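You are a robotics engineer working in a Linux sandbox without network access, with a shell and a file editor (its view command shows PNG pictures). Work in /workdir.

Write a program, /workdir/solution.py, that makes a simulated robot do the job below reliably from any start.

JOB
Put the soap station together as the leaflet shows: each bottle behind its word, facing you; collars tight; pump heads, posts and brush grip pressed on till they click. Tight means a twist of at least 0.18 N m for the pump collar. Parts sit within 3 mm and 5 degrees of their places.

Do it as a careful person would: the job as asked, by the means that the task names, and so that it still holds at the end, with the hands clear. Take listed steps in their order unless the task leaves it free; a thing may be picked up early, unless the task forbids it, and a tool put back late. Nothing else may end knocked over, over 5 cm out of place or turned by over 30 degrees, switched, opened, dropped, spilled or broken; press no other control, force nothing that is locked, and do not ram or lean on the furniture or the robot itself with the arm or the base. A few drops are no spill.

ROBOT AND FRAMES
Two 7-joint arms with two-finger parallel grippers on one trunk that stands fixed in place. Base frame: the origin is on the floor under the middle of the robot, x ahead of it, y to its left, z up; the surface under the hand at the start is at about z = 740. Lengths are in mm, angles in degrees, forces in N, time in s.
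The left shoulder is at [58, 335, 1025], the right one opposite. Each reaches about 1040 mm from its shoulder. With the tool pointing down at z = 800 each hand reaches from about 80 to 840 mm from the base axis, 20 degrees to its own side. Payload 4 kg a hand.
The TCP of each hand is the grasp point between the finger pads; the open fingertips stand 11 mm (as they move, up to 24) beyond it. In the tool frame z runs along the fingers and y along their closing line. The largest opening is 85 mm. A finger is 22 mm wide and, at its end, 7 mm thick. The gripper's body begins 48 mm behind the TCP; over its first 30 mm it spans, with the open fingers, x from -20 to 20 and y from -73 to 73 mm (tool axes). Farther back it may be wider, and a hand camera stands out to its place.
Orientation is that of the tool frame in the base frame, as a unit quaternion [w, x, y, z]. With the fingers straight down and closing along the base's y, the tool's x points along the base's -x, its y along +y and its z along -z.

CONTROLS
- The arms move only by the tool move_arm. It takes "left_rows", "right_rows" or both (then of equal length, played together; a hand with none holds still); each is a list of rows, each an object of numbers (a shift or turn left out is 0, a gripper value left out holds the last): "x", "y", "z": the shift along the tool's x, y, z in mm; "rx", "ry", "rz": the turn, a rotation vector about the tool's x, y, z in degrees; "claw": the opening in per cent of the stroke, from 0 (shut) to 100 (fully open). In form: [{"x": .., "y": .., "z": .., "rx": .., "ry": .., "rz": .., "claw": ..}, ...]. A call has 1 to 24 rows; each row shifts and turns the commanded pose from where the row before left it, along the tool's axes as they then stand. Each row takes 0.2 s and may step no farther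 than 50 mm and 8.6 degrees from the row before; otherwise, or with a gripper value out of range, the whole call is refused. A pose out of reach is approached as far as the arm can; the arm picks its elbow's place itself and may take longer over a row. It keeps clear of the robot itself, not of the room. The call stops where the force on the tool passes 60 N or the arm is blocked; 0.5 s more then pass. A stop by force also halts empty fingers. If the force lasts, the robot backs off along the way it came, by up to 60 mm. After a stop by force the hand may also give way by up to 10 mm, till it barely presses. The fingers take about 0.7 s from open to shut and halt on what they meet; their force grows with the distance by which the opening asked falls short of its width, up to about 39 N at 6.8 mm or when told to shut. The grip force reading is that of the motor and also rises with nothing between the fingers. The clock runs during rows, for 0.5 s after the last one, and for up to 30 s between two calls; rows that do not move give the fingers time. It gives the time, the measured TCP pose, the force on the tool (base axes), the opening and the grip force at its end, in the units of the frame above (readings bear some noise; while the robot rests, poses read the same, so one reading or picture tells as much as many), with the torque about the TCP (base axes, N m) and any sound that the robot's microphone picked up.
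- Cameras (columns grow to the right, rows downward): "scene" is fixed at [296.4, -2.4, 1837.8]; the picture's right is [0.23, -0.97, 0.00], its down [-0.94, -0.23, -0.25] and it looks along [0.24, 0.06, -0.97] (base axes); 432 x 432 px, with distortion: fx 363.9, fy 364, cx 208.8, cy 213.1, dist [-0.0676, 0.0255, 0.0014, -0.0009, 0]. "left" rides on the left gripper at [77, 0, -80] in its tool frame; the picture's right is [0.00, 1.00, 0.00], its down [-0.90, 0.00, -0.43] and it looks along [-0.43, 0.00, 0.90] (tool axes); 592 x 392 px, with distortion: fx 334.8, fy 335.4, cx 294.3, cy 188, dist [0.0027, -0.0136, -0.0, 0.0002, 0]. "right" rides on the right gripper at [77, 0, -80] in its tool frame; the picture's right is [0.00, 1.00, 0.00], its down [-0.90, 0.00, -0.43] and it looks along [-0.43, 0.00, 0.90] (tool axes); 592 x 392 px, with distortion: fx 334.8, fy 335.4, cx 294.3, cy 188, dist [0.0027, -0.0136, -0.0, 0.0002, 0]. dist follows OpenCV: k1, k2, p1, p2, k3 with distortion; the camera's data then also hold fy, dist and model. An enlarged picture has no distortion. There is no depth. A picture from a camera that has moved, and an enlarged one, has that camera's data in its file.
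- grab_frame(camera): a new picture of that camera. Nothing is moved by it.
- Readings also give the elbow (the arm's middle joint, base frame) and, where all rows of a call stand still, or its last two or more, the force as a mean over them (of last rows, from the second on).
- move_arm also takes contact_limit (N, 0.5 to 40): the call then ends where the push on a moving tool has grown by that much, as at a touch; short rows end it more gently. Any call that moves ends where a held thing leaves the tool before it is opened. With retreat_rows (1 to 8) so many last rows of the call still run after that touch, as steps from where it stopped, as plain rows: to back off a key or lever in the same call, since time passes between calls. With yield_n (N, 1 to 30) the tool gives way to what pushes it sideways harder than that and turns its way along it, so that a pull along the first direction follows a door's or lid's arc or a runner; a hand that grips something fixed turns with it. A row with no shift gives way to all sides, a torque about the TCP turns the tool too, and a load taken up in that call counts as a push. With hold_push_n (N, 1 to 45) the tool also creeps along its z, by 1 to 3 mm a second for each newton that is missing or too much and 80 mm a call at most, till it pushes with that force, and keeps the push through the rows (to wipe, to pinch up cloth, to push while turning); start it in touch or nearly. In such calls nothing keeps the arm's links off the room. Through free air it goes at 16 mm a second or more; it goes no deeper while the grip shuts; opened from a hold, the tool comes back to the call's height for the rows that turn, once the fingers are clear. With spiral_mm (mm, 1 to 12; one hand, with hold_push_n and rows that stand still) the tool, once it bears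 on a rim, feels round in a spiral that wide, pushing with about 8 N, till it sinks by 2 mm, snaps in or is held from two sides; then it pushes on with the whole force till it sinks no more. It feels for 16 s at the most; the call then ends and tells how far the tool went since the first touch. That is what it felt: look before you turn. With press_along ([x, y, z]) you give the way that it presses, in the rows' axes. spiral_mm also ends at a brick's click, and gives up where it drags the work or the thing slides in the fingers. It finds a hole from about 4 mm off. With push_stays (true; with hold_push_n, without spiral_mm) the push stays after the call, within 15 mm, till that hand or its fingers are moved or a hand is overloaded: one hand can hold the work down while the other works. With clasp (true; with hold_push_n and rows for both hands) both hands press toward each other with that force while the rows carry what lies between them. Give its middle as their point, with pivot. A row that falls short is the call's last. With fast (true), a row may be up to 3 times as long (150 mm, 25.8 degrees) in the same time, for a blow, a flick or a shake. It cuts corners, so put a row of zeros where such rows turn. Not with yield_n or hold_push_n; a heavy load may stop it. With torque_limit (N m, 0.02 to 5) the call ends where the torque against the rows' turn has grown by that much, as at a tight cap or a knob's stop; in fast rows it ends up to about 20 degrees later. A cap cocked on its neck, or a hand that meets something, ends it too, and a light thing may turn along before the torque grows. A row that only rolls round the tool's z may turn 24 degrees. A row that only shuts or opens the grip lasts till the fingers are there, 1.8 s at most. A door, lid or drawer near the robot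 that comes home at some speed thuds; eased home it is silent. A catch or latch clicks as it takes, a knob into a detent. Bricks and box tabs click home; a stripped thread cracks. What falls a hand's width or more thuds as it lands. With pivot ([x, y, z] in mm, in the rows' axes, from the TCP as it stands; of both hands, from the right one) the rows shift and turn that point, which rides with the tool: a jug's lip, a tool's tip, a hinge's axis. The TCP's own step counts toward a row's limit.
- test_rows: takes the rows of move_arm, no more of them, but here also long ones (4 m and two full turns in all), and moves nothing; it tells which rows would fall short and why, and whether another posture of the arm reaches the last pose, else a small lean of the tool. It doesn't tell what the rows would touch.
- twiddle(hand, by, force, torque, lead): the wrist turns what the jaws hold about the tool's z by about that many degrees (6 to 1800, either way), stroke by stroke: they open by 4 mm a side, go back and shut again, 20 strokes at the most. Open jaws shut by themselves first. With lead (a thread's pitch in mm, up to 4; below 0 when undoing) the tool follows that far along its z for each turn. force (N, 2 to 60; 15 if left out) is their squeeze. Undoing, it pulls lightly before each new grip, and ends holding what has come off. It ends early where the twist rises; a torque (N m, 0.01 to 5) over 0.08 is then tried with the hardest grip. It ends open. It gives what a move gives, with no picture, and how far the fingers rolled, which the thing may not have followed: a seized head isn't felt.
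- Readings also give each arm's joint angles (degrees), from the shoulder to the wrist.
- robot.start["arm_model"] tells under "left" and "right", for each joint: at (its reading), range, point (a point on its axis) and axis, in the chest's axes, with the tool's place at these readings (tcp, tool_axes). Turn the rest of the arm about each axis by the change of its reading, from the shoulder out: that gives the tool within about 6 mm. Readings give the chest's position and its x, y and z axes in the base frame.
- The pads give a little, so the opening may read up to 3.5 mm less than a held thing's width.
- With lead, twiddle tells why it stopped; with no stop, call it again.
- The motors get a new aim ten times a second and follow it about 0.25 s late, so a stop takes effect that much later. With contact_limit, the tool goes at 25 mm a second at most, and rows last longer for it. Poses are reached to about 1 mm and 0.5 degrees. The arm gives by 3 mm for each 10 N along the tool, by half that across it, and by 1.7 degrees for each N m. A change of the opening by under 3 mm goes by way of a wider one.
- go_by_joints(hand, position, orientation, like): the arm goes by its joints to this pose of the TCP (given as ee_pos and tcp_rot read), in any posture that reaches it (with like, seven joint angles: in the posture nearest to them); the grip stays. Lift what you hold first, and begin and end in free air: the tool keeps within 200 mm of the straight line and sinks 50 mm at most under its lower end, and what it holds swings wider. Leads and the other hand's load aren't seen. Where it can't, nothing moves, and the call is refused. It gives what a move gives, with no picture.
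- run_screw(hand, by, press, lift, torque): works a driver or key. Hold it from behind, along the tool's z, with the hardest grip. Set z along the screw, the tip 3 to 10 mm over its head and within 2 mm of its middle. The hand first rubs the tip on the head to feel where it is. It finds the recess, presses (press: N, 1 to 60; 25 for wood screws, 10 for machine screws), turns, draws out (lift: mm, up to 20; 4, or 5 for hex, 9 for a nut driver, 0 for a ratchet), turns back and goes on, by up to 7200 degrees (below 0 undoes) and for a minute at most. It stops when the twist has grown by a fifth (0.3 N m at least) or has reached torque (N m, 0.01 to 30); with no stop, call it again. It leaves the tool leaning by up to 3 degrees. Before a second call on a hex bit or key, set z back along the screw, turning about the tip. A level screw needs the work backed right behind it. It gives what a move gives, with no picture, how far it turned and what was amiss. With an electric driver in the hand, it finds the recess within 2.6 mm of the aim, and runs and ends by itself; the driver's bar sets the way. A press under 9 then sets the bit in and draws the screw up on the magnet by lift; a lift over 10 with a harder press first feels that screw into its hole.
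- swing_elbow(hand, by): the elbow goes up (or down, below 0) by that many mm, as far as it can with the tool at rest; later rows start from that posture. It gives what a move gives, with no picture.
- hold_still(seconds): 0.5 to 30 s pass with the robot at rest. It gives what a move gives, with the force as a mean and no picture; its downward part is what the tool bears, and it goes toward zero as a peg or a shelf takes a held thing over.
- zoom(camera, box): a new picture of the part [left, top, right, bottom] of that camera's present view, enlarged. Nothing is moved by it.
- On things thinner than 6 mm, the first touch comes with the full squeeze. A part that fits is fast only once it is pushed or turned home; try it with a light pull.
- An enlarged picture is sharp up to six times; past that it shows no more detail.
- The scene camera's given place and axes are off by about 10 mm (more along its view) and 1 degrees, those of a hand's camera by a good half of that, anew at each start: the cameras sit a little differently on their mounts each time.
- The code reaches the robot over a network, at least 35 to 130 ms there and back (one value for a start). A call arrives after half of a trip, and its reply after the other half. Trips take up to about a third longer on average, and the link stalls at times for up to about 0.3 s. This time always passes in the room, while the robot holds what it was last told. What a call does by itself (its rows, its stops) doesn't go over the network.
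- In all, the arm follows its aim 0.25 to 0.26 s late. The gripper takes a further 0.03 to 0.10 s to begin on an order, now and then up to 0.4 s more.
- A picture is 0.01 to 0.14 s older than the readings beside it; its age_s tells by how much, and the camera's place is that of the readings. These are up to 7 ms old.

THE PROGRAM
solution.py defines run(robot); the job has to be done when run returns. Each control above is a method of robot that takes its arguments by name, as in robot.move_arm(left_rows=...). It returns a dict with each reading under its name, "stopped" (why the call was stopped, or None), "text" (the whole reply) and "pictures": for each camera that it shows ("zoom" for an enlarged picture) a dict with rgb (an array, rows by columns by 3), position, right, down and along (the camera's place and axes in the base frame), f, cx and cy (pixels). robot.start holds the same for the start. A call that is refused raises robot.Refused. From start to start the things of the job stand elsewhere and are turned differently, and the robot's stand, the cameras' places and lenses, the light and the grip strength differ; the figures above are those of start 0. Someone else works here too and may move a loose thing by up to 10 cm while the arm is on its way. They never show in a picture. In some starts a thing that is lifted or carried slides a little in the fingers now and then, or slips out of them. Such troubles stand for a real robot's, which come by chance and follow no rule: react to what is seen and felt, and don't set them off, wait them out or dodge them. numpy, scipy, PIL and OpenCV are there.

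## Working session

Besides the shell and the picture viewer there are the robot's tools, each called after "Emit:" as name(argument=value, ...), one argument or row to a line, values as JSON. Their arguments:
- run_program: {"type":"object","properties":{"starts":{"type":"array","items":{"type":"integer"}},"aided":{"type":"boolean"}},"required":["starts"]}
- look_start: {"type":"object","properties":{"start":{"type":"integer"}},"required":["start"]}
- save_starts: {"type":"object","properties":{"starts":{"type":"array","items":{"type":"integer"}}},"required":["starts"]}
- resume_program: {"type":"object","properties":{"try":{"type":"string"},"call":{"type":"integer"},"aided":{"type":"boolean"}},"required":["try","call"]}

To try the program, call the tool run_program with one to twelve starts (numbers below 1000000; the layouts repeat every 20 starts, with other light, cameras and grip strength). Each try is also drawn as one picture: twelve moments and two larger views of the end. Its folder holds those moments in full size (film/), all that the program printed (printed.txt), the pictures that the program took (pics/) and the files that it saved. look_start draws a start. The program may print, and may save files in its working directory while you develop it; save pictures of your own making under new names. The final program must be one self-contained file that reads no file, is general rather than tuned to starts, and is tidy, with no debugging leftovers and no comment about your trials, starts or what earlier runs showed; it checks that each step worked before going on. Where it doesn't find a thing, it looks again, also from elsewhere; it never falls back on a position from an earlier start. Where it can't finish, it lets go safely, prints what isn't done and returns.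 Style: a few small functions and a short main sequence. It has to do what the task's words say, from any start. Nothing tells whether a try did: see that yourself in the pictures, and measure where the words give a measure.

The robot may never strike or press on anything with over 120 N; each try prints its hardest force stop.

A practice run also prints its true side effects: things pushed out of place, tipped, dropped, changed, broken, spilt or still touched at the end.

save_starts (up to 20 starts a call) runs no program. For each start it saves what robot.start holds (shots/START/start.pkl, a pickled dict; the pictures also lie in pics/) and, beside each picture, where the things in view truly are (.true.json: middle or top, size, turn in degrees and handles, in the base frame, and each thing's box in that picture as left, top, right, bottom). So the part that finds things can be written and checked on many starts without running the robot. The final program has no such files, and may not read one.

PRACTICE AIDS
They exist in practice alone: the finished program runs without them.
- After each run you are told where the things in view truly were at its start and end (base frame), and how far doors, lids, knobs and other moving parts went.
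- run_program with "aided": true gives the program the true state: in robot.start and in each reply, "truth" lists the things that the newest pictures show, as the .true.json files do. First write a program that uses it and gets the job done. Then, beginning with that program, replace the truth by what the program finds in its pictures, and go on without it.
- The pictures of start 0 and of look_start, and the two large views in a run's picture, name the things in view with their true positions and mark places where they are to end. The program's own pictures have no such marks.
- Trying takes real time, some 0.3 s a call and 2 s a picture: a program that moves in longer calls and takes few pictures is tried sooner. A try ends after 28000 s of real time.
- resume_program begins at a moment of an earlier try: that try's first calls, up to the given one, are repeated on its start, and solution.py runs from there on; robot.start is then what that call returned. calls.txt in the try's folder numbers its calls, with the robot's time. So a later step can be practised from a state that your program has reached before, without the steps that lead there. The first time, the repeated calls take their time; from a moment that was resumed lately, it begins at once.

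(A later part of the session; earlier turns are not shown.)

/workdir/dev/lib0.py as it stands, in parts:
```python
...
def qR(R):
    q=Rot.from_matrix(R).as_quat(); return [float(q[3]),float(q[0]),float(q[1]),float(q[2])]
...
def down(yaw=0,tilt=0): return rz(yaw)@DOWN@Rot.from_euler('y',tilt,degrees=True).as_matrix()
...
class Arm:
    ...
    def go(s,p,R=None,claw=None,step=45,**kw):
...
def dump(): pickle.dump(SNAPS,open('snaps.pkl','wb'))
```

Emit:
run_program(
  starts=[0],
)

```text
start 0: the program ran to its end; ended at 189 s after 184 calls; force stops 0; side effects: none; picture: runs/005_start0/film.png
truly, at the start (base frame, mm): soap station base middle [623.0, 30.0, 764.0], turned -90.0 degrees; white soap bottle middle [574.0, 335.0, 795.0], turned 15.0 degrees; pump insert middle [680.0, 325.0, 810.0], turned 97.0 degrees; teal soap bottle middle [463.0, 220.0, 795.0], turned -170.0 degrees; pump insert middle [687.0, 265.0, 810.0], turned 97.0 degrees; sponge divider middle [601.0, -188.0, 783.0], turned -94.0 degrees; sponge grate middle [510.0, -423.0, 754.0], turned -113.0 degrees; brush head middle [408.0, 51.0, 762.0], turned 24.0 degrees; cloth rail middle [413.0, -363.0, 746.0], turned 82.0 degrees; pump collar middle [639.0, 431.0, 749.0], turned -13.0 degrees; pump head middle [429.0, -166.0, 749.0], turned 79.0 degrees; rail post middle [597.0, -248.0, 811.0], turned 86.0 degrees; pump collar middle [573.0, 223.0, 749.0], turned 167.0 degrees; pump head middle [426.0, 346.0, 749.0], turned -5.0 degrees; rail post middle [593.0, -301.0, 811.0], turned 86.0 degrees; brush grip middle [736.0, 63.0, 756.0], turned 121.0 degrees
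truly, at the end (base frame, mm): soap station base middle [623.0, 30.0, 764.0], turned -90.0 degrees; white soap bottle middle [574.0, 335.0, 795.0], turned 15.0 degrees; pump insert middle [680.0, 325.0, 810.0], turned 97.0 degrees; teal soap bottle middle [463.0, 220.0, 795.0], turned -170.0 degrees; pump insert middle [687.0, 265.0, 810.0], turned 97.0 degrees; sponge divider middle [601.0, -188.0, 783.0], turned -94.0 degrees; sponge grate middle [510.0, -423.0, 754.0], turned -113.0 degrees; brush head middle [408.0, 51.0, 762.0], turned 24.0 degrees; cloth rail middle [413.0, -363.0, 746.0], turned 82.0 degrees; pump collar middle [639.0, 431.0, 749.0], turned -13.0 degrees; pump head middle [429.0, -166.0, 749.0], turned 79.0 degrees; rail post middle [597.0, -248.0, 811.0], turned 86.0 degrees; pump collar middle [573.0, 223.0, 749.0], turned 167.0 degrees; pump head middle [426.0, 346.0, 749.0], turned -5.0 degrees; rail post middle [593.0, -301.0, 811.0], turned 86.0 degrees; brush grip middle [736.0, 63.0, 756.0], turned 121.0 degrees
truly, parts that move: pizza box lid flap turns from 90 (shut) to 0 (open) degrees: 0 at the start, 0 to 0 on the way, 0 at the end
short base 0 25 [-52.81  68.3    6.61]
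short base -70 0 [-10.1   -8.89  -3.09]
short teal -160 -15 [-33.13 -16.4    9.5 ]
short insert -70 -15 [-28.7  -26.83  -6.8 ]
short insert 0 20 [-23.44  11.9   -7.35]
short collar -70 -15 [-13.74 -11.43   0.37]
short head 0 -25 [ 34.72 -15.3   -0.8 ]
short head -70 -15 [ -8.64 -14.93  -1.23]
short posts 70 -15 [-17.8   15.03  -2.9 ]
short div 70 -15 [-10.2    9.63  -1.2 ]
short grate 70 -15 [-36.26  29.93  -1.42]
short rail 0 -25 [36.93 -9.6  -0.17]
short rail 70 -15 [-11.54  13.23   0.07]
```

```bash
cd /workdir; d=$(ls -d runs/* | tail -1); echo $d; ls $d
```

```text
runs/005_start0
calls.txt
film
film.png
pics
printed.txt
snaps.pkl
solution.py
```

```bash
cd /workdir; cat > dev/show.py <<'E'
import pickle,sys,numpy as np
from PIL import Image,ImageDraw
def sheet(ims,labels,out,cols=3,scale=1):
    ims=[Image.fromarray(np.ascontiguousarray(i)) for i in ims]
    if scale!=1: ims=[i.resize((int(i.width*scale),int(i.height*scale)),Image.LANCZOS) for i in ims]
    w=max(i.width for i in ims);h=max(i.height for i in ims)
    M=Image.new('RGB',(w*cols,h*((len(ims)+cols-1)//cols)))
    for k,i in enumerate(ims):
        ImageDraw.Draw(i).text((2,2),str(labels[k]),fill=(255,255,0)); M.paste(i,((k%cols)*w,(k//cols)*h))
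    M.save(out)
if __name__=='__main__':
    S=pickle.load(open(sys.argv[1],'rb')); tags=sys.argv[2].split(',')
    k=[i for i,s in enumerate(S) if s['tag'] in tags or str(i) in tags]
    sheet([S[i]['pic']['rgb'] for i in k],[f"{i} {S[i]['tag']}" for i in k],sys.argv[3] if len(sys.argv)>3 else '/tmp/m.png',int(sys.argv[4]) if len(sys.argv)>4 else 3,float(sys.argv[5]) if len(sys.argv)>5 else 1)
E
python3 dev/show.py runs/005_start0/snaps.pkl 0,1,2,3,5,6,7,9,10,11,17,19 /tmp/m.png; python3 dev/show.py runs/005_start0/snaps.pkl white,teal,insert /tmp/m2.png
```

```text
(no output)
```

View /tmp/m.png

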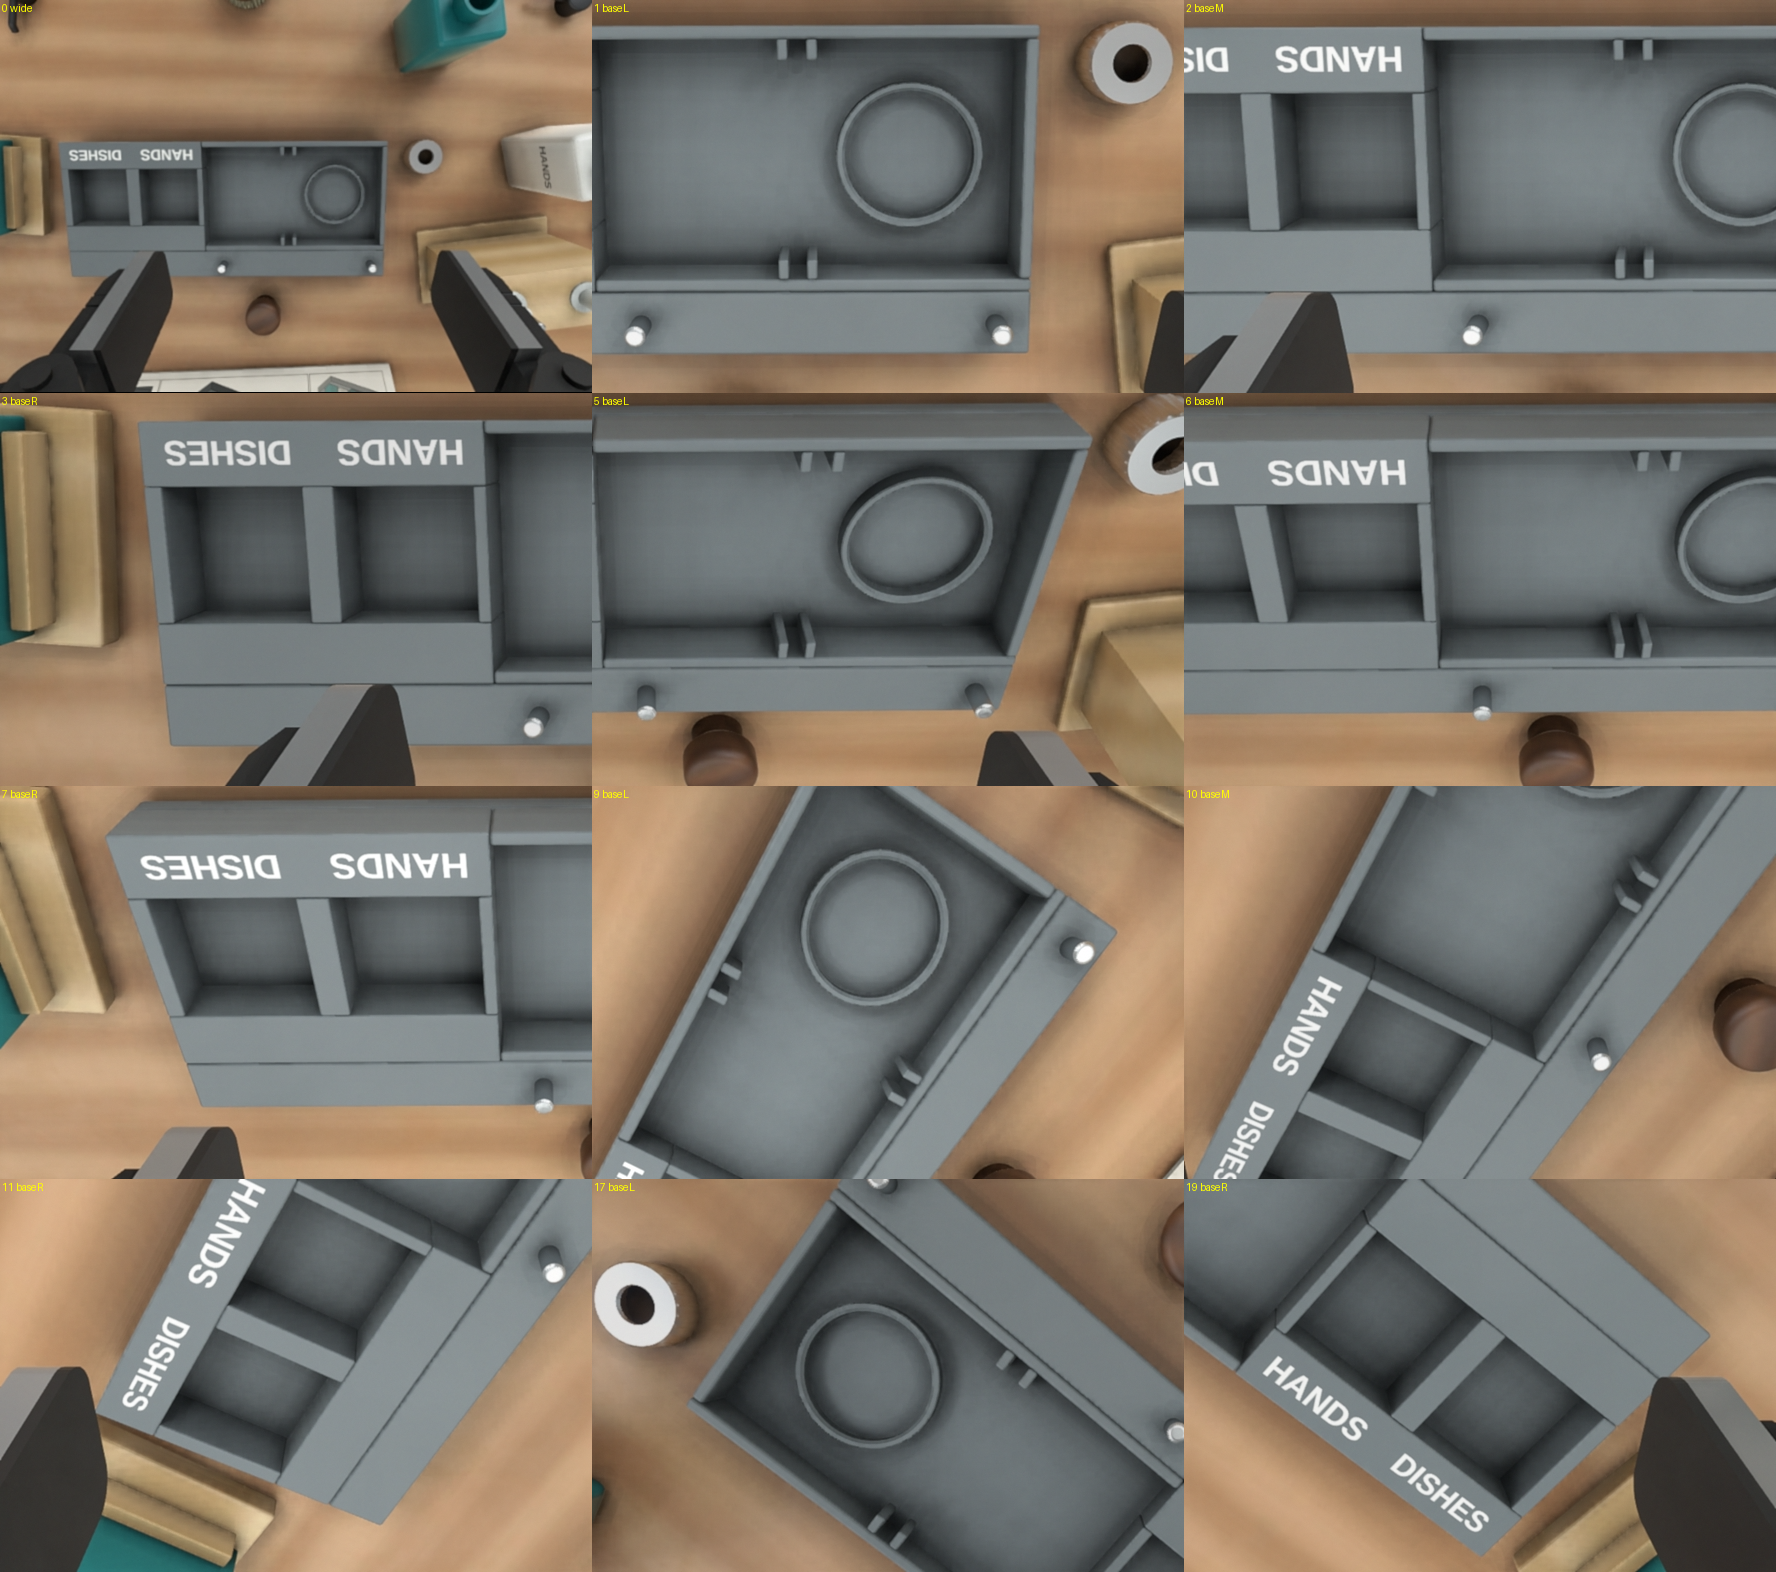

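View /tmp/m2.png

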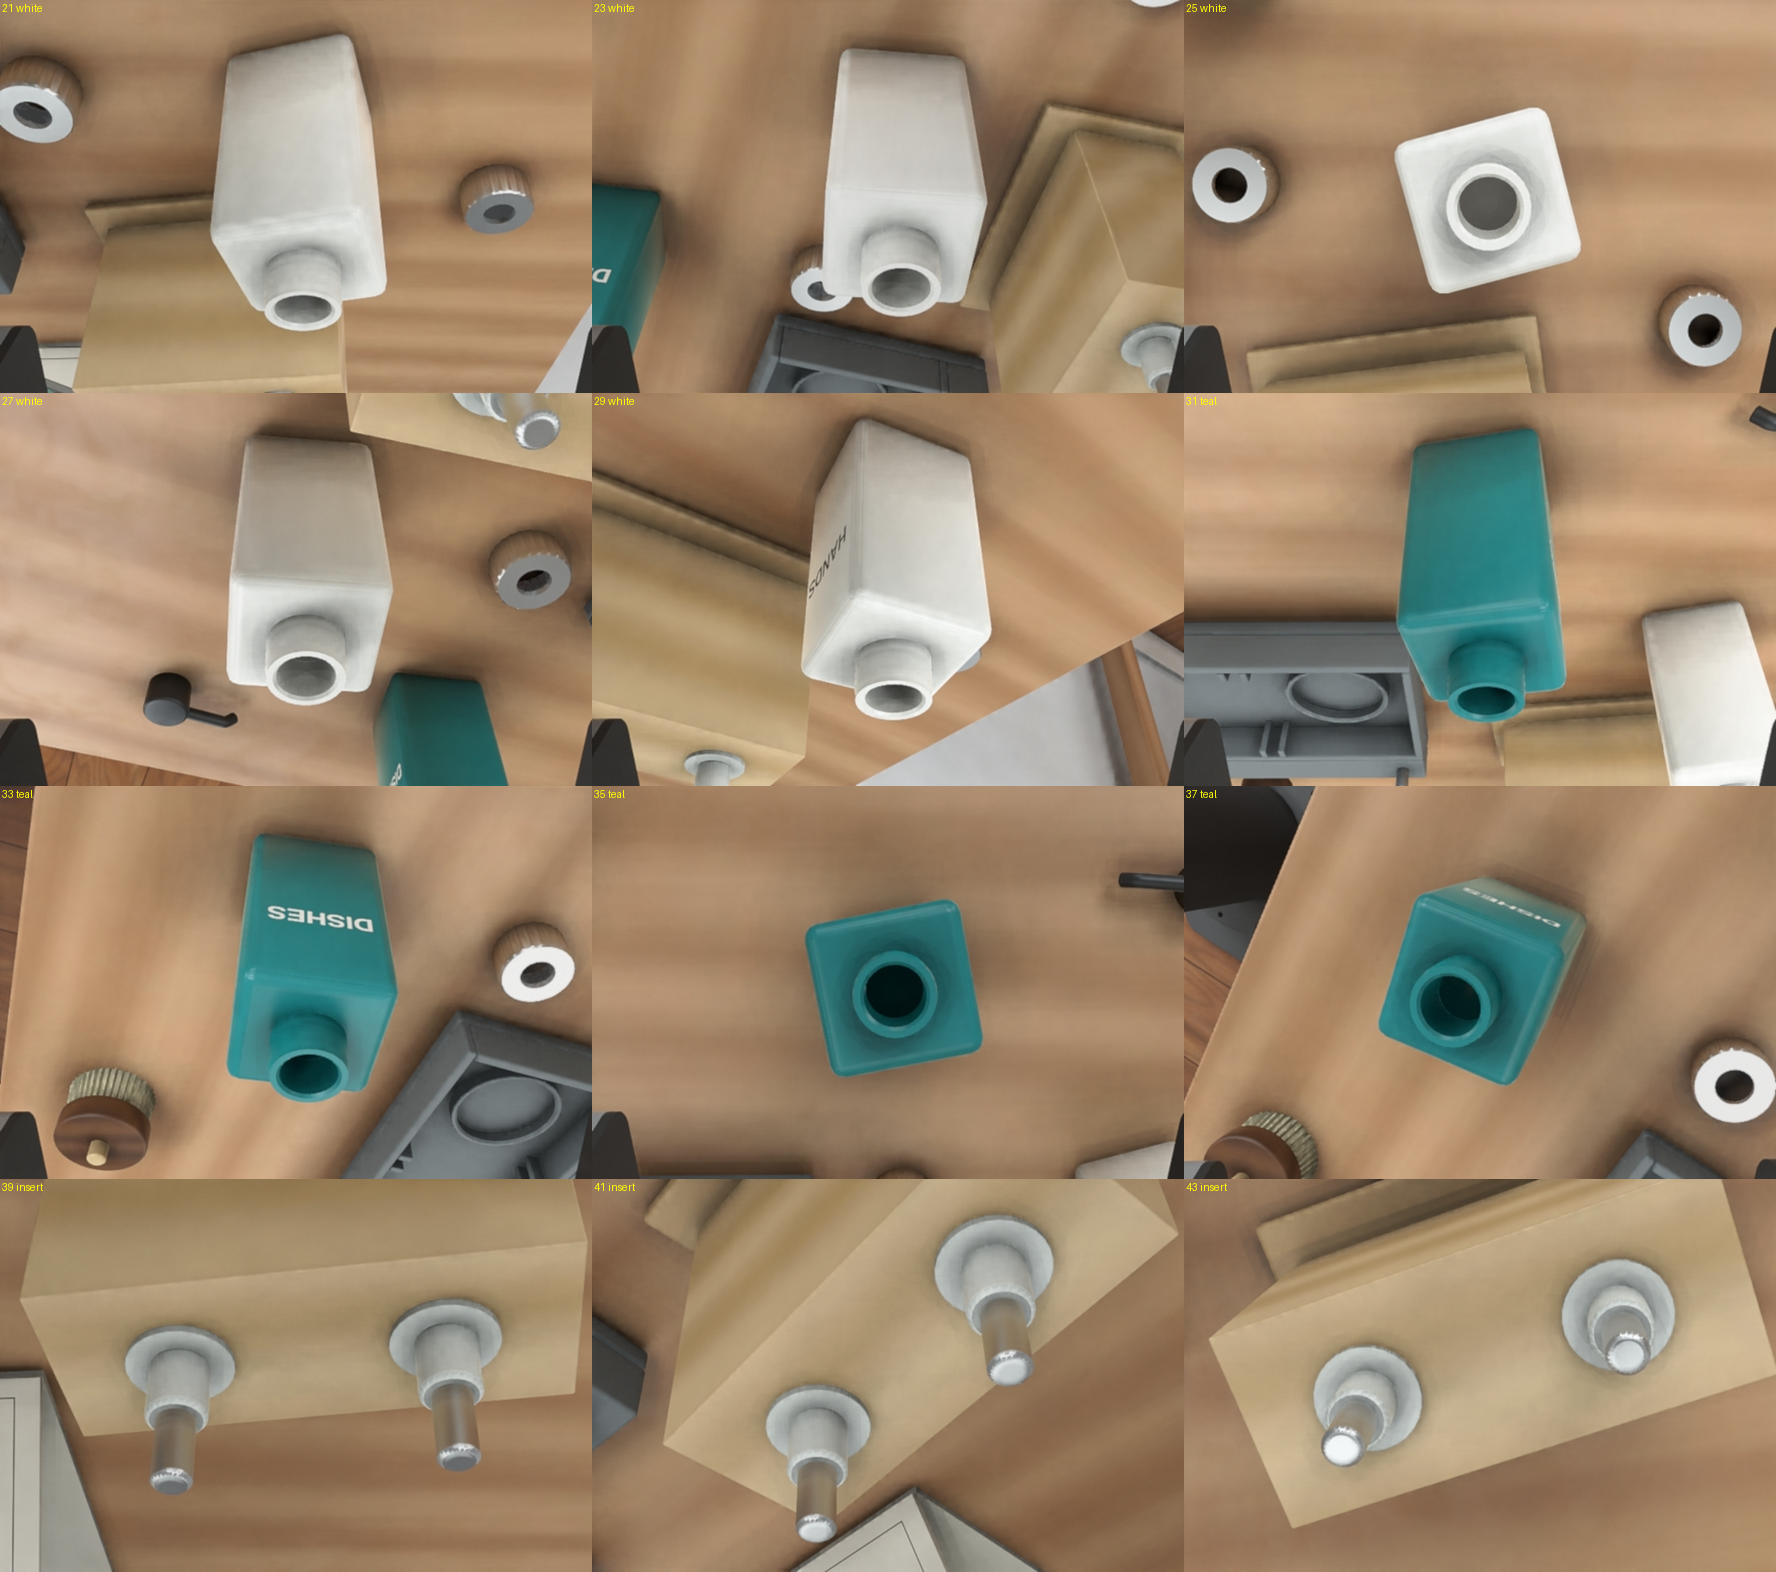

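```bash
cd /workdir; python3 dev/show.py runs/005_start0/snaps.pkl collar,head,bhead,grip,head2 /tmp/m.png 3 0.8; python3 dev/show.py runs/005_start0/snaps.pkl posts,div,grate,rail /tmp/m2.png 3 0.85
```

```text
(no output)
```

View /tmp/m.png

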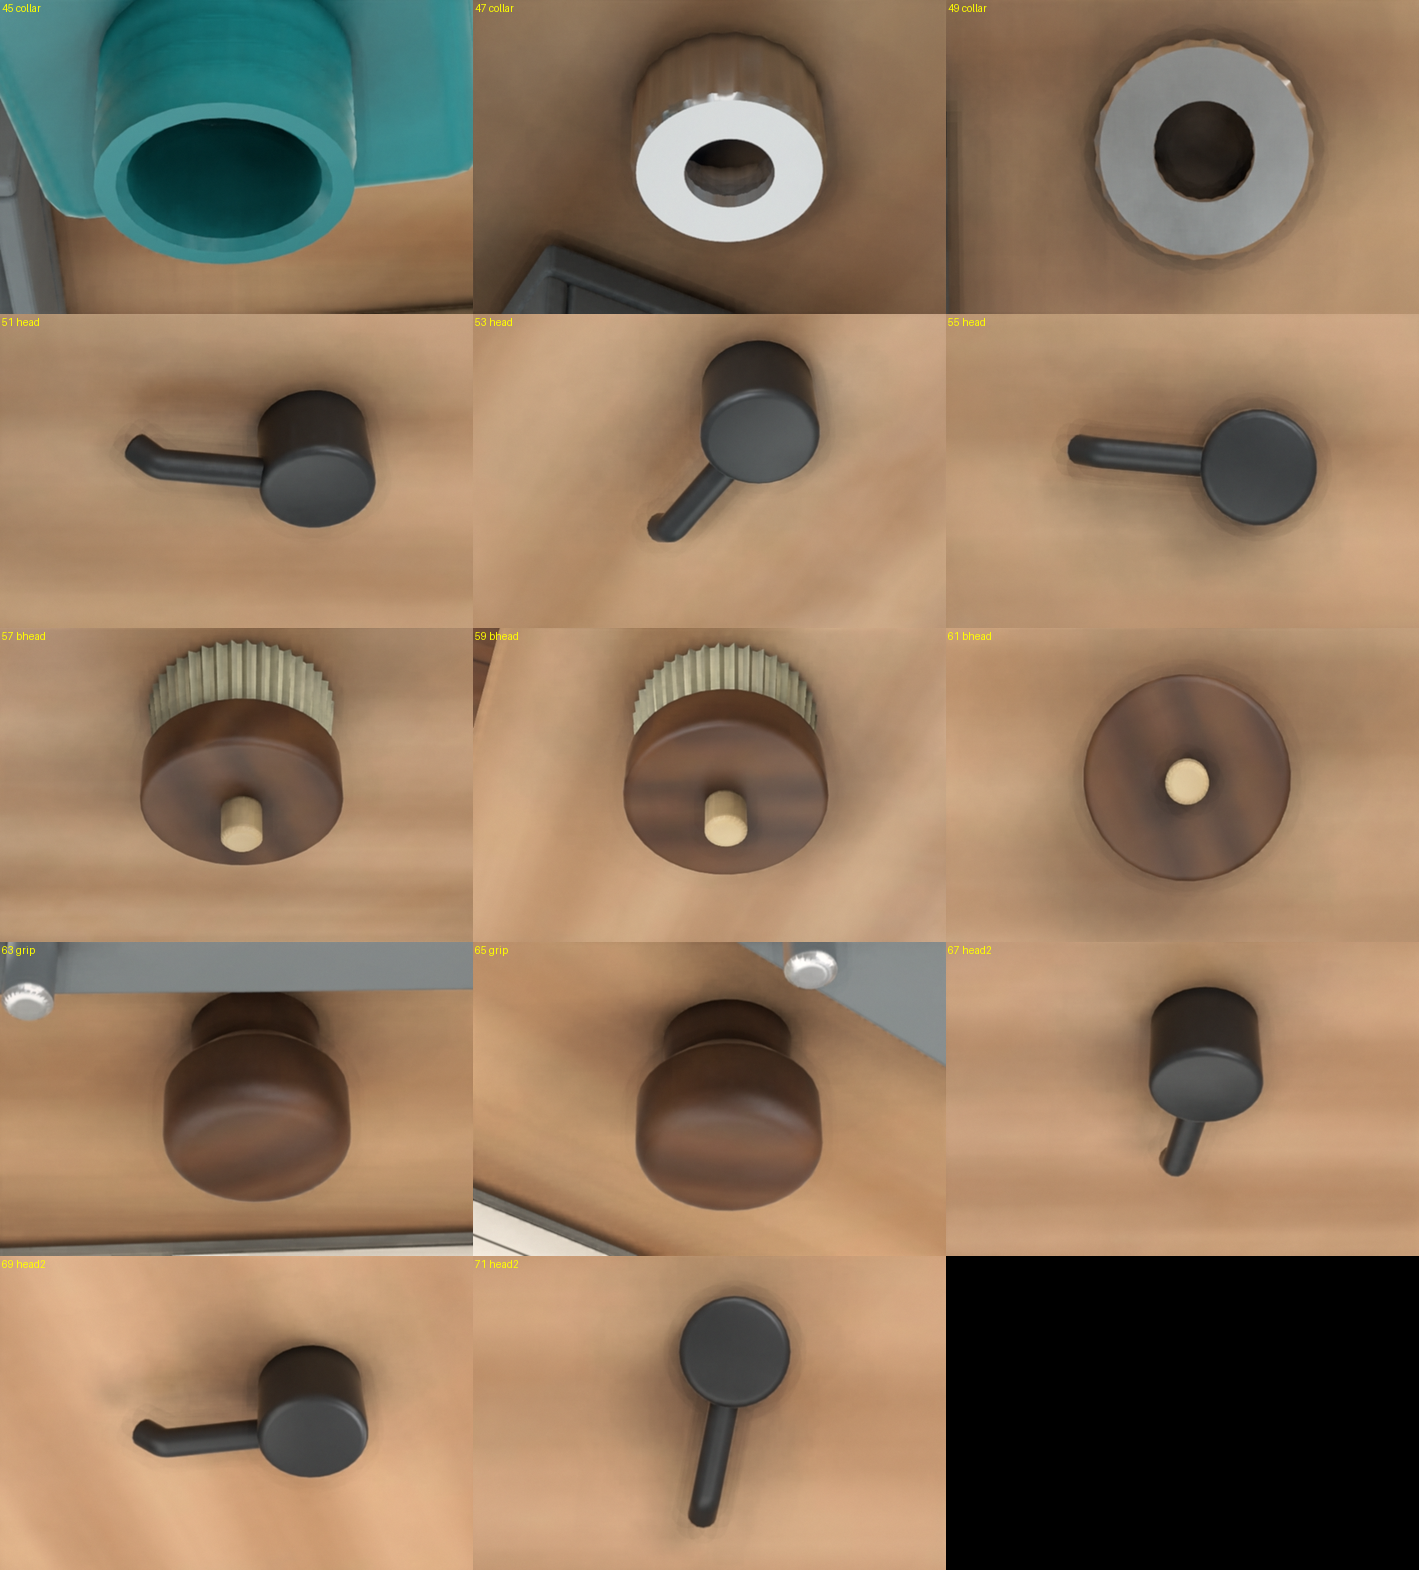

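View /tmp/m2.png

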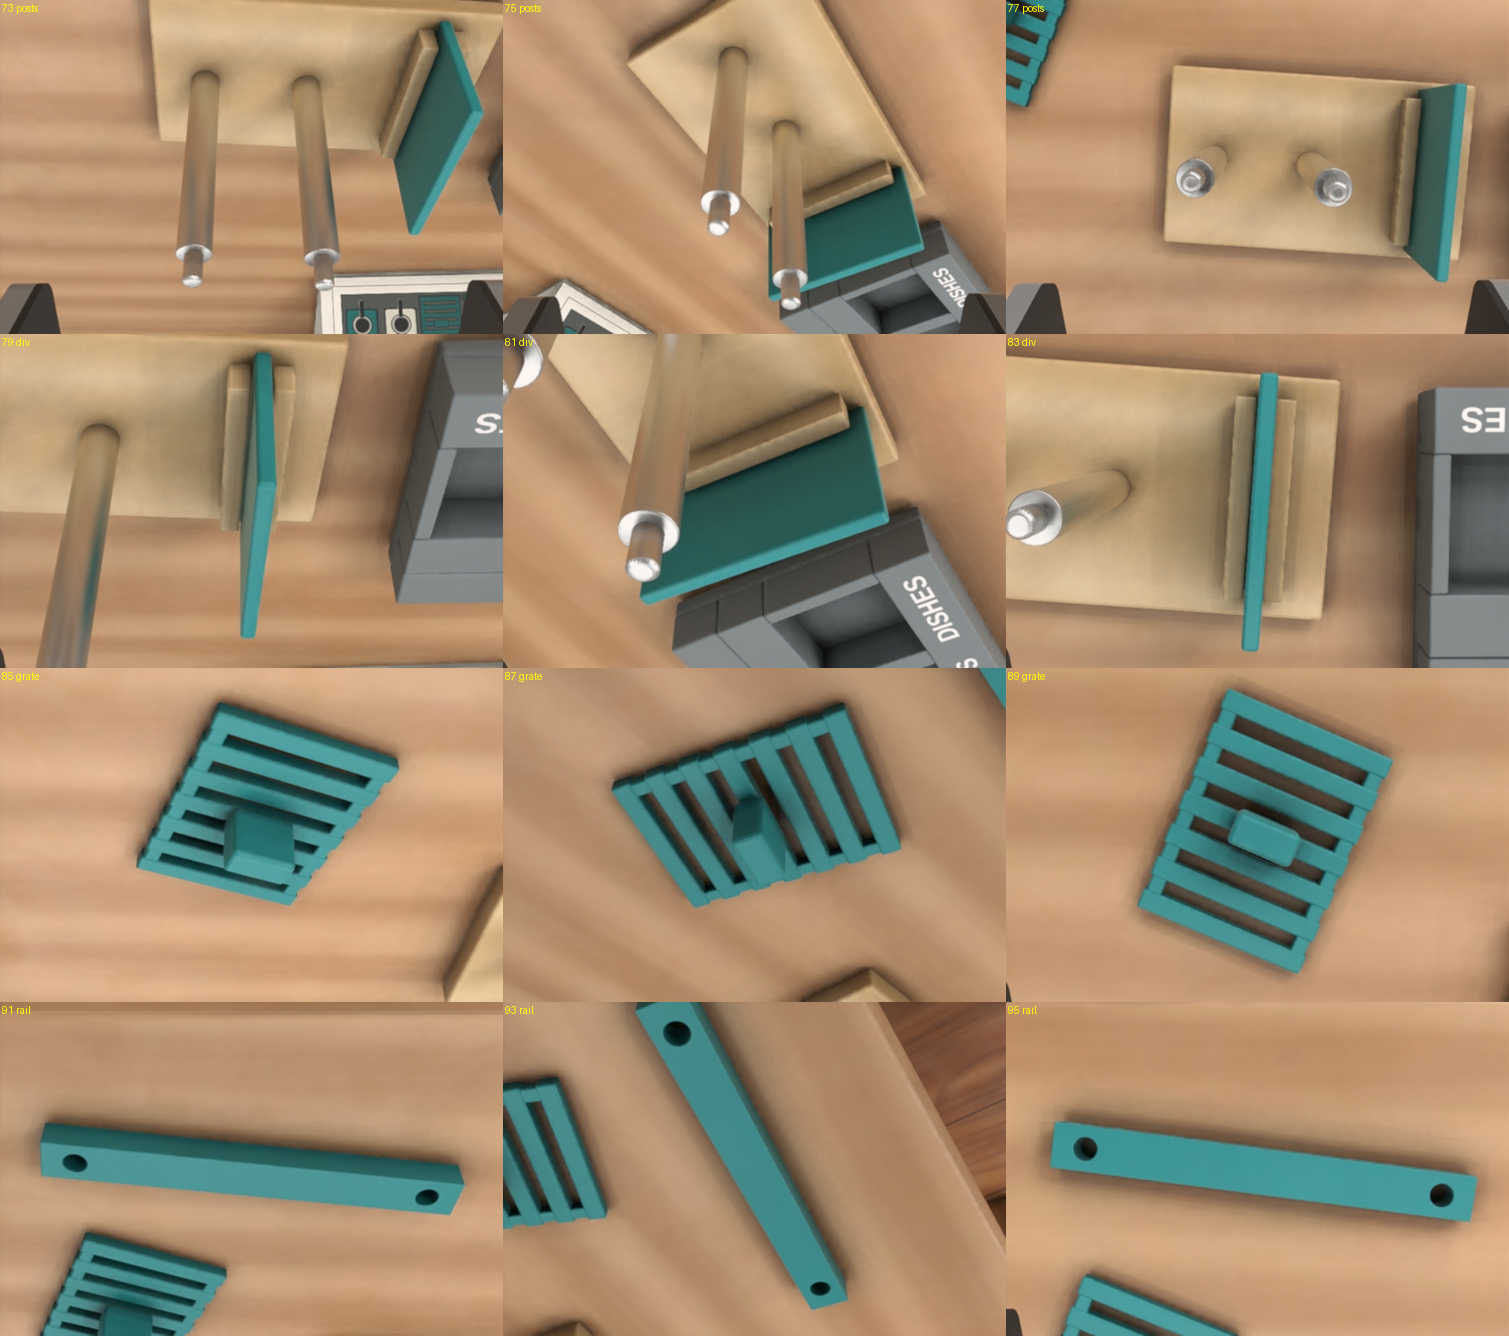

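```bash
cd /workdir; cat > dev/geo.py <<'E'
import numpy as np,cv2,pickle
from scipy.spatial.transform import Rotation as Rot
from scipy.optimize import least_squares
np.set_printoptions(precision=2,suppress=True,linewidth=160)
class V:
    def __init__(s,pic,cal=np.zeros(6)):
        s.rgb=pic['rgb']; R=np.array([pic['right'],pic['down'],pic['along']]).T
        u,_,vt=np.linalg.svd(R); s.R0=u@vt; s.c0=np.array(pic['position'],float)
        s.K=np.array([[pic['f'],0,pic['cx']],[0,pic.get('fy',pic['f']),pic['cy']],[0,0,1]]); s.D=np.array(pic.get('dist',[0]*5),float); s.set(cal)
    def set(s,cal):
        s.R=s.R0@Rot.from_rotvec(np.radians(cal[3:])).as_matrix(); s.c=s.c0+s.R0@cal[:3]; return s
    def proj(s,P):
        q=(np.asarray(P,float)-s.c)@s.R; x=q[...,0]/q[...,2]; y=q[...,1]/q[...,2]; r=np.minimum(x*x+y*y,2); k1,k2,p1,p2,_=s.D
        k=1+k1*r+k2*r*r
        return np.stack([s.K[0,0]*(x*k+2*p1*x*y+p2*(r+2*x*x))+s.K[0,2],s.K[1,1]*(y*k+p1*(r+2*y*y)+2*p2*x*y)+s.K[1,2]],-1)
    def norm(s,uv): 
        n=cv2.undistortPoints(np.asarray(uv,float).reshape(-1,1,2),s.K,s.D).reshape(-1,2); return np.c_[n,np.ones(len(n))]
    def ray(s,uv): return s.norm(uv)@s.R.T
    def hit(s,uv,z):
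        d=s.ray(uv); return s.c+d*((z-s.c[2])/d[:,2])[:,None]
    def sample(s,P):
        uv=s.proj(P).astype(np.float32); return cv2.remap(s.rgb,uv[...,0],uv[...,1],cv2.INTER_CUBIC)
E
cat > dev/ba.py <<'E'
import sys; sys.path.insert(0,'dev')
from geo import *
S=pickle.load(open('runs/005_start0/snaps.pkl','rb'))
sift=cv2.SIFT_create(contrastThreshold=0.02,enable_precise_upscale=True)
out={}
for side in ['left','right']:
    idx=[i for i,s in enumerate(S) if s['side']==side]
    Vs={i:V(S[i]['pic']) for i in idx}; F={}
    for i in idx:
        k,d=sift.detectAndCompute(cv2.cvtColor(Vs[i].rgb,cv2.COLOR_RGB2GRAY),None)
        if len(k)>2: F[i]=(Vs[i].norm([p.pt for p in k]),d,np.array([p.size for p in k]))
    M=[]
    for a in F:
        for b in F:
            if a<b and np.linalg.norm(Vs[a].c-Vs[b].c)>40:
                for m,n in cv2.BFMatcher().knnMatch(F[a][1],F[b][1],2):
                    if m.distance<.7*n.distance and F[a][2][m.queryIdx]<8 and F[b][2][m.trainIdx]<8: M.append((a,b,*F[a][0][m.queryIdx],*F[b][0][m.trainIdx]))
    M=np.array(M); A=M[:,0].astype(int);B=M[:,1].astype(int)
    def poses(mode):
        Rs=np.zeros((len(S),3,3));cs=np.zeros((len(S),3))
        Rn=np.array([[0,1,0],[-np.cos(np.radians(25.4)),0,-np.sin(np.radians(25.4))],[-np.sin(np.radians(25.4)),0,np.cos(np.radians(25.4))]]).T
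        for i in idx:
            if mode=='cam': Rs[i]=Vs[i].R0;cs[i]=Vs[i].c0
            elif mode=='tcp': Rs[i]=S[i]['mR']@Rn; cs[i]=S[i]['mp']+S[i]['mR']@[77,0,-80]
            else: Rs[i]=S[i]['R']@Rn; cs[i]=S[i]['p']+S[i]['R']@[77,0,-80]
        return Rs,cs
    def gap(x,Rs,cs,keep=slice(None),pts=False):
        R=Rs@Rot.from_rotvec(np.radians(x[3:6])).as_matrix(); c=cs+Rs@x[:3]
        da=np.einsum('nij,nj->ni',R[A],M[:,2:5]); db=np.einsum('nij,nj->ni',R[B],M[:,5:8]); n=np.cross(da,db); nn=np.linalg.norm(n,axis=1)
        d=c[B]-c[A]
        if pts: return c[A]+da*(np.einsum('ni,ni->n',np.cross(d,db),n)/nn**2)[:,None]
        return (np.einsum('ni,ni->n',d,n)/nn)[keep]
    for mode in ['cam','tcp','cmd']:
        Rs,cs=poses(mode); x=np.zeros(6); P=gap(x,Rs,cs,pts=True); keep=(abs(gap(x,Rs,cs))<15)&(P[:,2]>720)&(P[:,2]<950)
        for sc in [3,1,.5]:
            x=least_squares(gap,x,args=(Rs,cs,keep),loss='cauchy',f_scale=sc).x
        g=gap(x,Rs,cs,keep); print(side,mode,keep.sum(),x,np.median(abs(g)))
        if mode=='cam': out[side]=x; P=gap(x,Rs,cs,pts=True); k=keep&(abs(gap(x,Rs,cs))<1)&(abs(P[:,0]-572)<12)&(abs(P[:,1]+55)<65); print('text z',np.percentile(P[k,2],[25,50,75]) if k.any() else 0,k.sum())
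pickle.dump(out,open('dev/cal0.pkl','wb'))
E
python3 dev/ba.py
```

```text
left cam 7100 [-2.34  2.42  7.34 -0.23  0.04  0.17] 0.34458234778454605
text z [774.91 775.21 775.56] 2777
left tcp 7087 [-2.27  3.16  7.75 -0.16 -0.01  0.18] 0.32584231445203193
left cmd 7075 [-2.39  2.88  4.98 -0.23  0.14  0.16] 1.4752794763948818
right cam 1797 [-1.47 -1.43 -5.79 -0.29  0.12  0.41] 0.379610841350557
text z [774.75 775.18 775.56] 262
right tcp 1796 [-1.28 -0.77 -5.61 -0.25  0.09  0.44] 0.41637298216860197
right cmd 1788 [-0.04 -4.27 -3.49 -0.59 -0.04  0.  ] 1.3049538372621243
```

```bash
cd /workdir; cat > dev/rect.py <<'E'
import sys; sys.path.insert(0,'dev')
from geo import *
from show import sheet
from PIL import Image,ImageDraw
S=pickle.load(open('runs/005_start0/snaps.pkl','rb')); CAL=pickle.load(open('dev/cal0.pkl','rb'))
def vw(i): return V(S[i]['pic'],CAL[S[i]['side']])
def rect(v,o,eu,ev,ur,vr,ppm,grid=10):
    u=np.arange(ur[0],ur[1],1/ppm); w=np.arange(vr[1],vr[0],-1/ppm)
    P=np.array(o)+u[None,:,None]*np.array(eu)+w[:,None,None]*np.array(ev)
    im=Image.fromarray(v.sample(P)); d=ImageDraw.Draw(im,'RGBA')
    if grid:
        for a in range(int(np.ceil(ur[0]/grid))*grid,ur[1],grid): x=(a-ur[0])*ppm; d.line([x,0,x,len(w)],fill=(255,0,0,60)); d.text((x+1,12),str(a),fill=(255,255,0))
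        for a in range(int(np.ceil(vr[0]/grid))*grid,vr[1],grid): y=(vr[1]-a)*ppm; d.line([0,y,len(u),y],fill=(255,0,0,60)); d.text((1,y),str(a),fill=(255,255,0))
    return np.array(im)
def ax(yaw): a=np.radians(yaw); return [np.cos(a),np.sin(a),0],[-np.sin(a),np.cos(a),0]
E
python3 - <<'E'
import sys; sys.path.insert(0,'dev')
from rect import *
eu,ev=ax(-90)
ims=[np.hstack([rect(vw(1),[623,30,775],eu,ev,(-160,-10),(-75,75),5),rect(vw(3),[623,30,775],eu,ev,(-10,160),(-75,75),5)])]
sheet(ims,['z775'],'/tmp/m.png',1)
E
```

```text
(no output)
```

View /tmp/m.png

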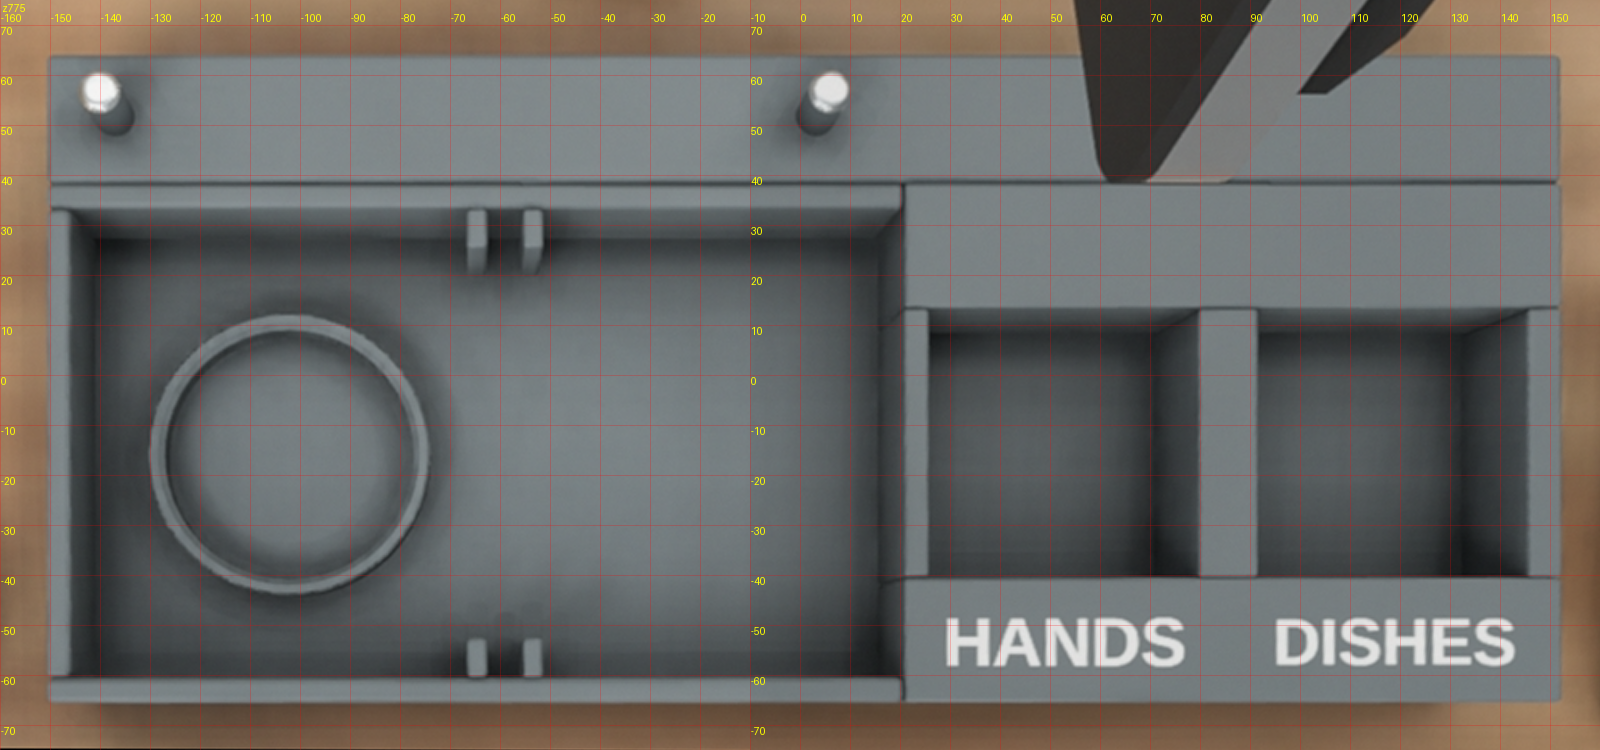

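```bash
cd /workdir; python3 - <<'E'
import sys; sys.path.insert(0,'dev')
from rect import *
for i,s in enumerate(S):
    if s['tag']=='wide' and (i<56 or i in(72,74,76)):
        R=s['mR']; print(i,s['side'][0],s['mp'],round(np.degrees(np.arctan2(-R[0,1],R[1,1]))),s['q'])
E
sed -n 1,30p runs/005_start0/calls.txt | grep move
```

```text
0 l [603.5  98.3 991.6] 0 [18.6, 61.8, -9.1, 17.3, 0.9, 117.5, 156.2]
4 l [522.5  30.5 962.7] 0 [29.7, 31.4, -10.5, 81.1, 13.3, 60.6, 136.1]
8 l [590.7  82.1 974.9] -60 [0.7, 75.5, -113.0, 60.9, 88.9, 115.4, 175.1]
12 l [579.3 -20.2 978.8] 50 [15.3, 64.4, -81.2, 42.9, 65.9, 103.3, 71.1]
16 l [641.4  47.  986.3] -140 [13.8, 57.0, -57.9, 43.5, 55.4, 94.9, -88.8]
20 l [475.4 335.6 925.4] 0 [-0.1, 10.2, 1.7, 127.5, -4.3, 17.8, -174.5]
22 l [547.7 404.3 940.5] -70 [-35.5, 32.8, -27.5, 88.2, -0.6, 60.1, -97.6]
24 l [593.  334.7 956.4] 0 [3.1, 51.3, 10.3, 46.4, -6.6, 103.0, -175.3]
26 l [641.8 359.5 939.5] -160 [-11.6, 57.6, -23.3, 37.8, 13.7, 101.2, -22.9]
28 l [498.3 271.8 925.9] 40 [-15.8, 29.4, -53.7, 112.6, 59.3, 58.3, 70.0]
30 l [365.2 220.5 925.5] 0 [-43.5, 12.0, -82.8, 137.4, 55.5, 32.6, 97.0]
32 l [436.9 289.1 941. ] -70 [-45.1, 81.1, -123.3, 112.1, 68.2, 101.6, 175.1]
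34 l [481.4 219.9 957.4] 0 [-20.6, 61.6, -83.6, 74.0, 44.6, 104.4, 125.6]
36 l [499.1 228.8 950. ] -60 [-19.9, 75.5, -106.9, 75.5, 64.1, 117.3, 175.2]
38 l [586.2 294.5 966. ] 0 [-40.5, 63.8, -102.1, 103.4, 84.5, 84.8, 113.4]
40 l [629.1 337.4 973.7] -43 [-32.8, 87.5, -133.0, 82.6, 97.3, 114.5, 175.5]
42 l [679.8 306.9 990. ] -12 [-7.6, 68.4, -88.7, 22.2, 76.9, 117.6, 175.1]
44 l [438.6 223.6 907.5] 0 [-34.6, 37.3, -83.2, 130.4, 78.0, 53.9, 83.2]
46 l [527.4 299.1 912.7] -60 [-37.6, 92.1, -127.7, 102.5, 85.6, 111.1, 175.4]
48 l [592.8 222.6 905.5] 0 [-10.2, 71.1, -78.2, 47.7, 55.8, 110.2, 140.7]
50 l [325.2 330.7 905.6] 0 [-68.1, 46.2, -113.0, 145.0, 68.3, 63.0, 93.6]
52 l [385.5 418.6 911.1] -61 [-59.5, 94.9, -137.1, 119.9, 69.2, 117.4, 175.3]
54 l [445.3 346.9 906.9] 0 [-40.1, 66.1, -87.9, 89.5, 50.9, 101.4, 130.2]
72 r [ 497.3 -275.3  936.1] 0 [-45.3, 35.6, -80.4, 120.9, 69.4, 49.2, 106.7]
74 r [ 552.  -329.2  948.6] 54 [-36.5, 91.3, -134.5, 96.7, 89.2, 117.3, 175.2]
76 r [ 614.8 -275.1  968. ] 0 [-7.9, 65.4, -65.4, 32.1, 48.6, 117.6, 156.2]
1 2.4 s move_arm
2 5.5 s move_arm
8 9.7 s move_arm
14 14.2 s move_arm
20 20.0 s move_arm
26 27.4 s move_arm
```

```bash
cd /workdir; cat > dev/e3.py <<'E'
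def run(robot):
    L=Arm(robot,'left'); Rr=Arm(robot,'right')
    def txt(r): return ' | '.join(l for l in r['text'].split('\n') if not any(l.startswith(k) for k in ('right_','chest','left_ft','left_grip','left_force','left_elbow','left_tcp')))
    Rr.go([350,-450,1050])
    L.go([550,150,950],down(0))
    r=robot.test_rows(left_rows=[dict(rz=170)]); print(r['text'],list(r.keys()))
    r=robot.test_rows(left_rows=[dict(x=-400)]); print(r['text'])
    r=robot.test_rows(left_rows=[dict(x=-40)]); print(r['text'])
    for y in (-50,-100,-150):
        r=L.go([550,150,950],down(y)); print(y,txt(r))
    r=L.go([550,150,950],down(0)); print(txt(r))
    r=robot.go_by_joints(hand='left',position=[550,150,950],orientation=qR(down(-100))); print(txt(r))
    print(list(r.keys()))
E
cat dev/lib0.py dev/e3.py > solution.py
```

```text
(no output)
```

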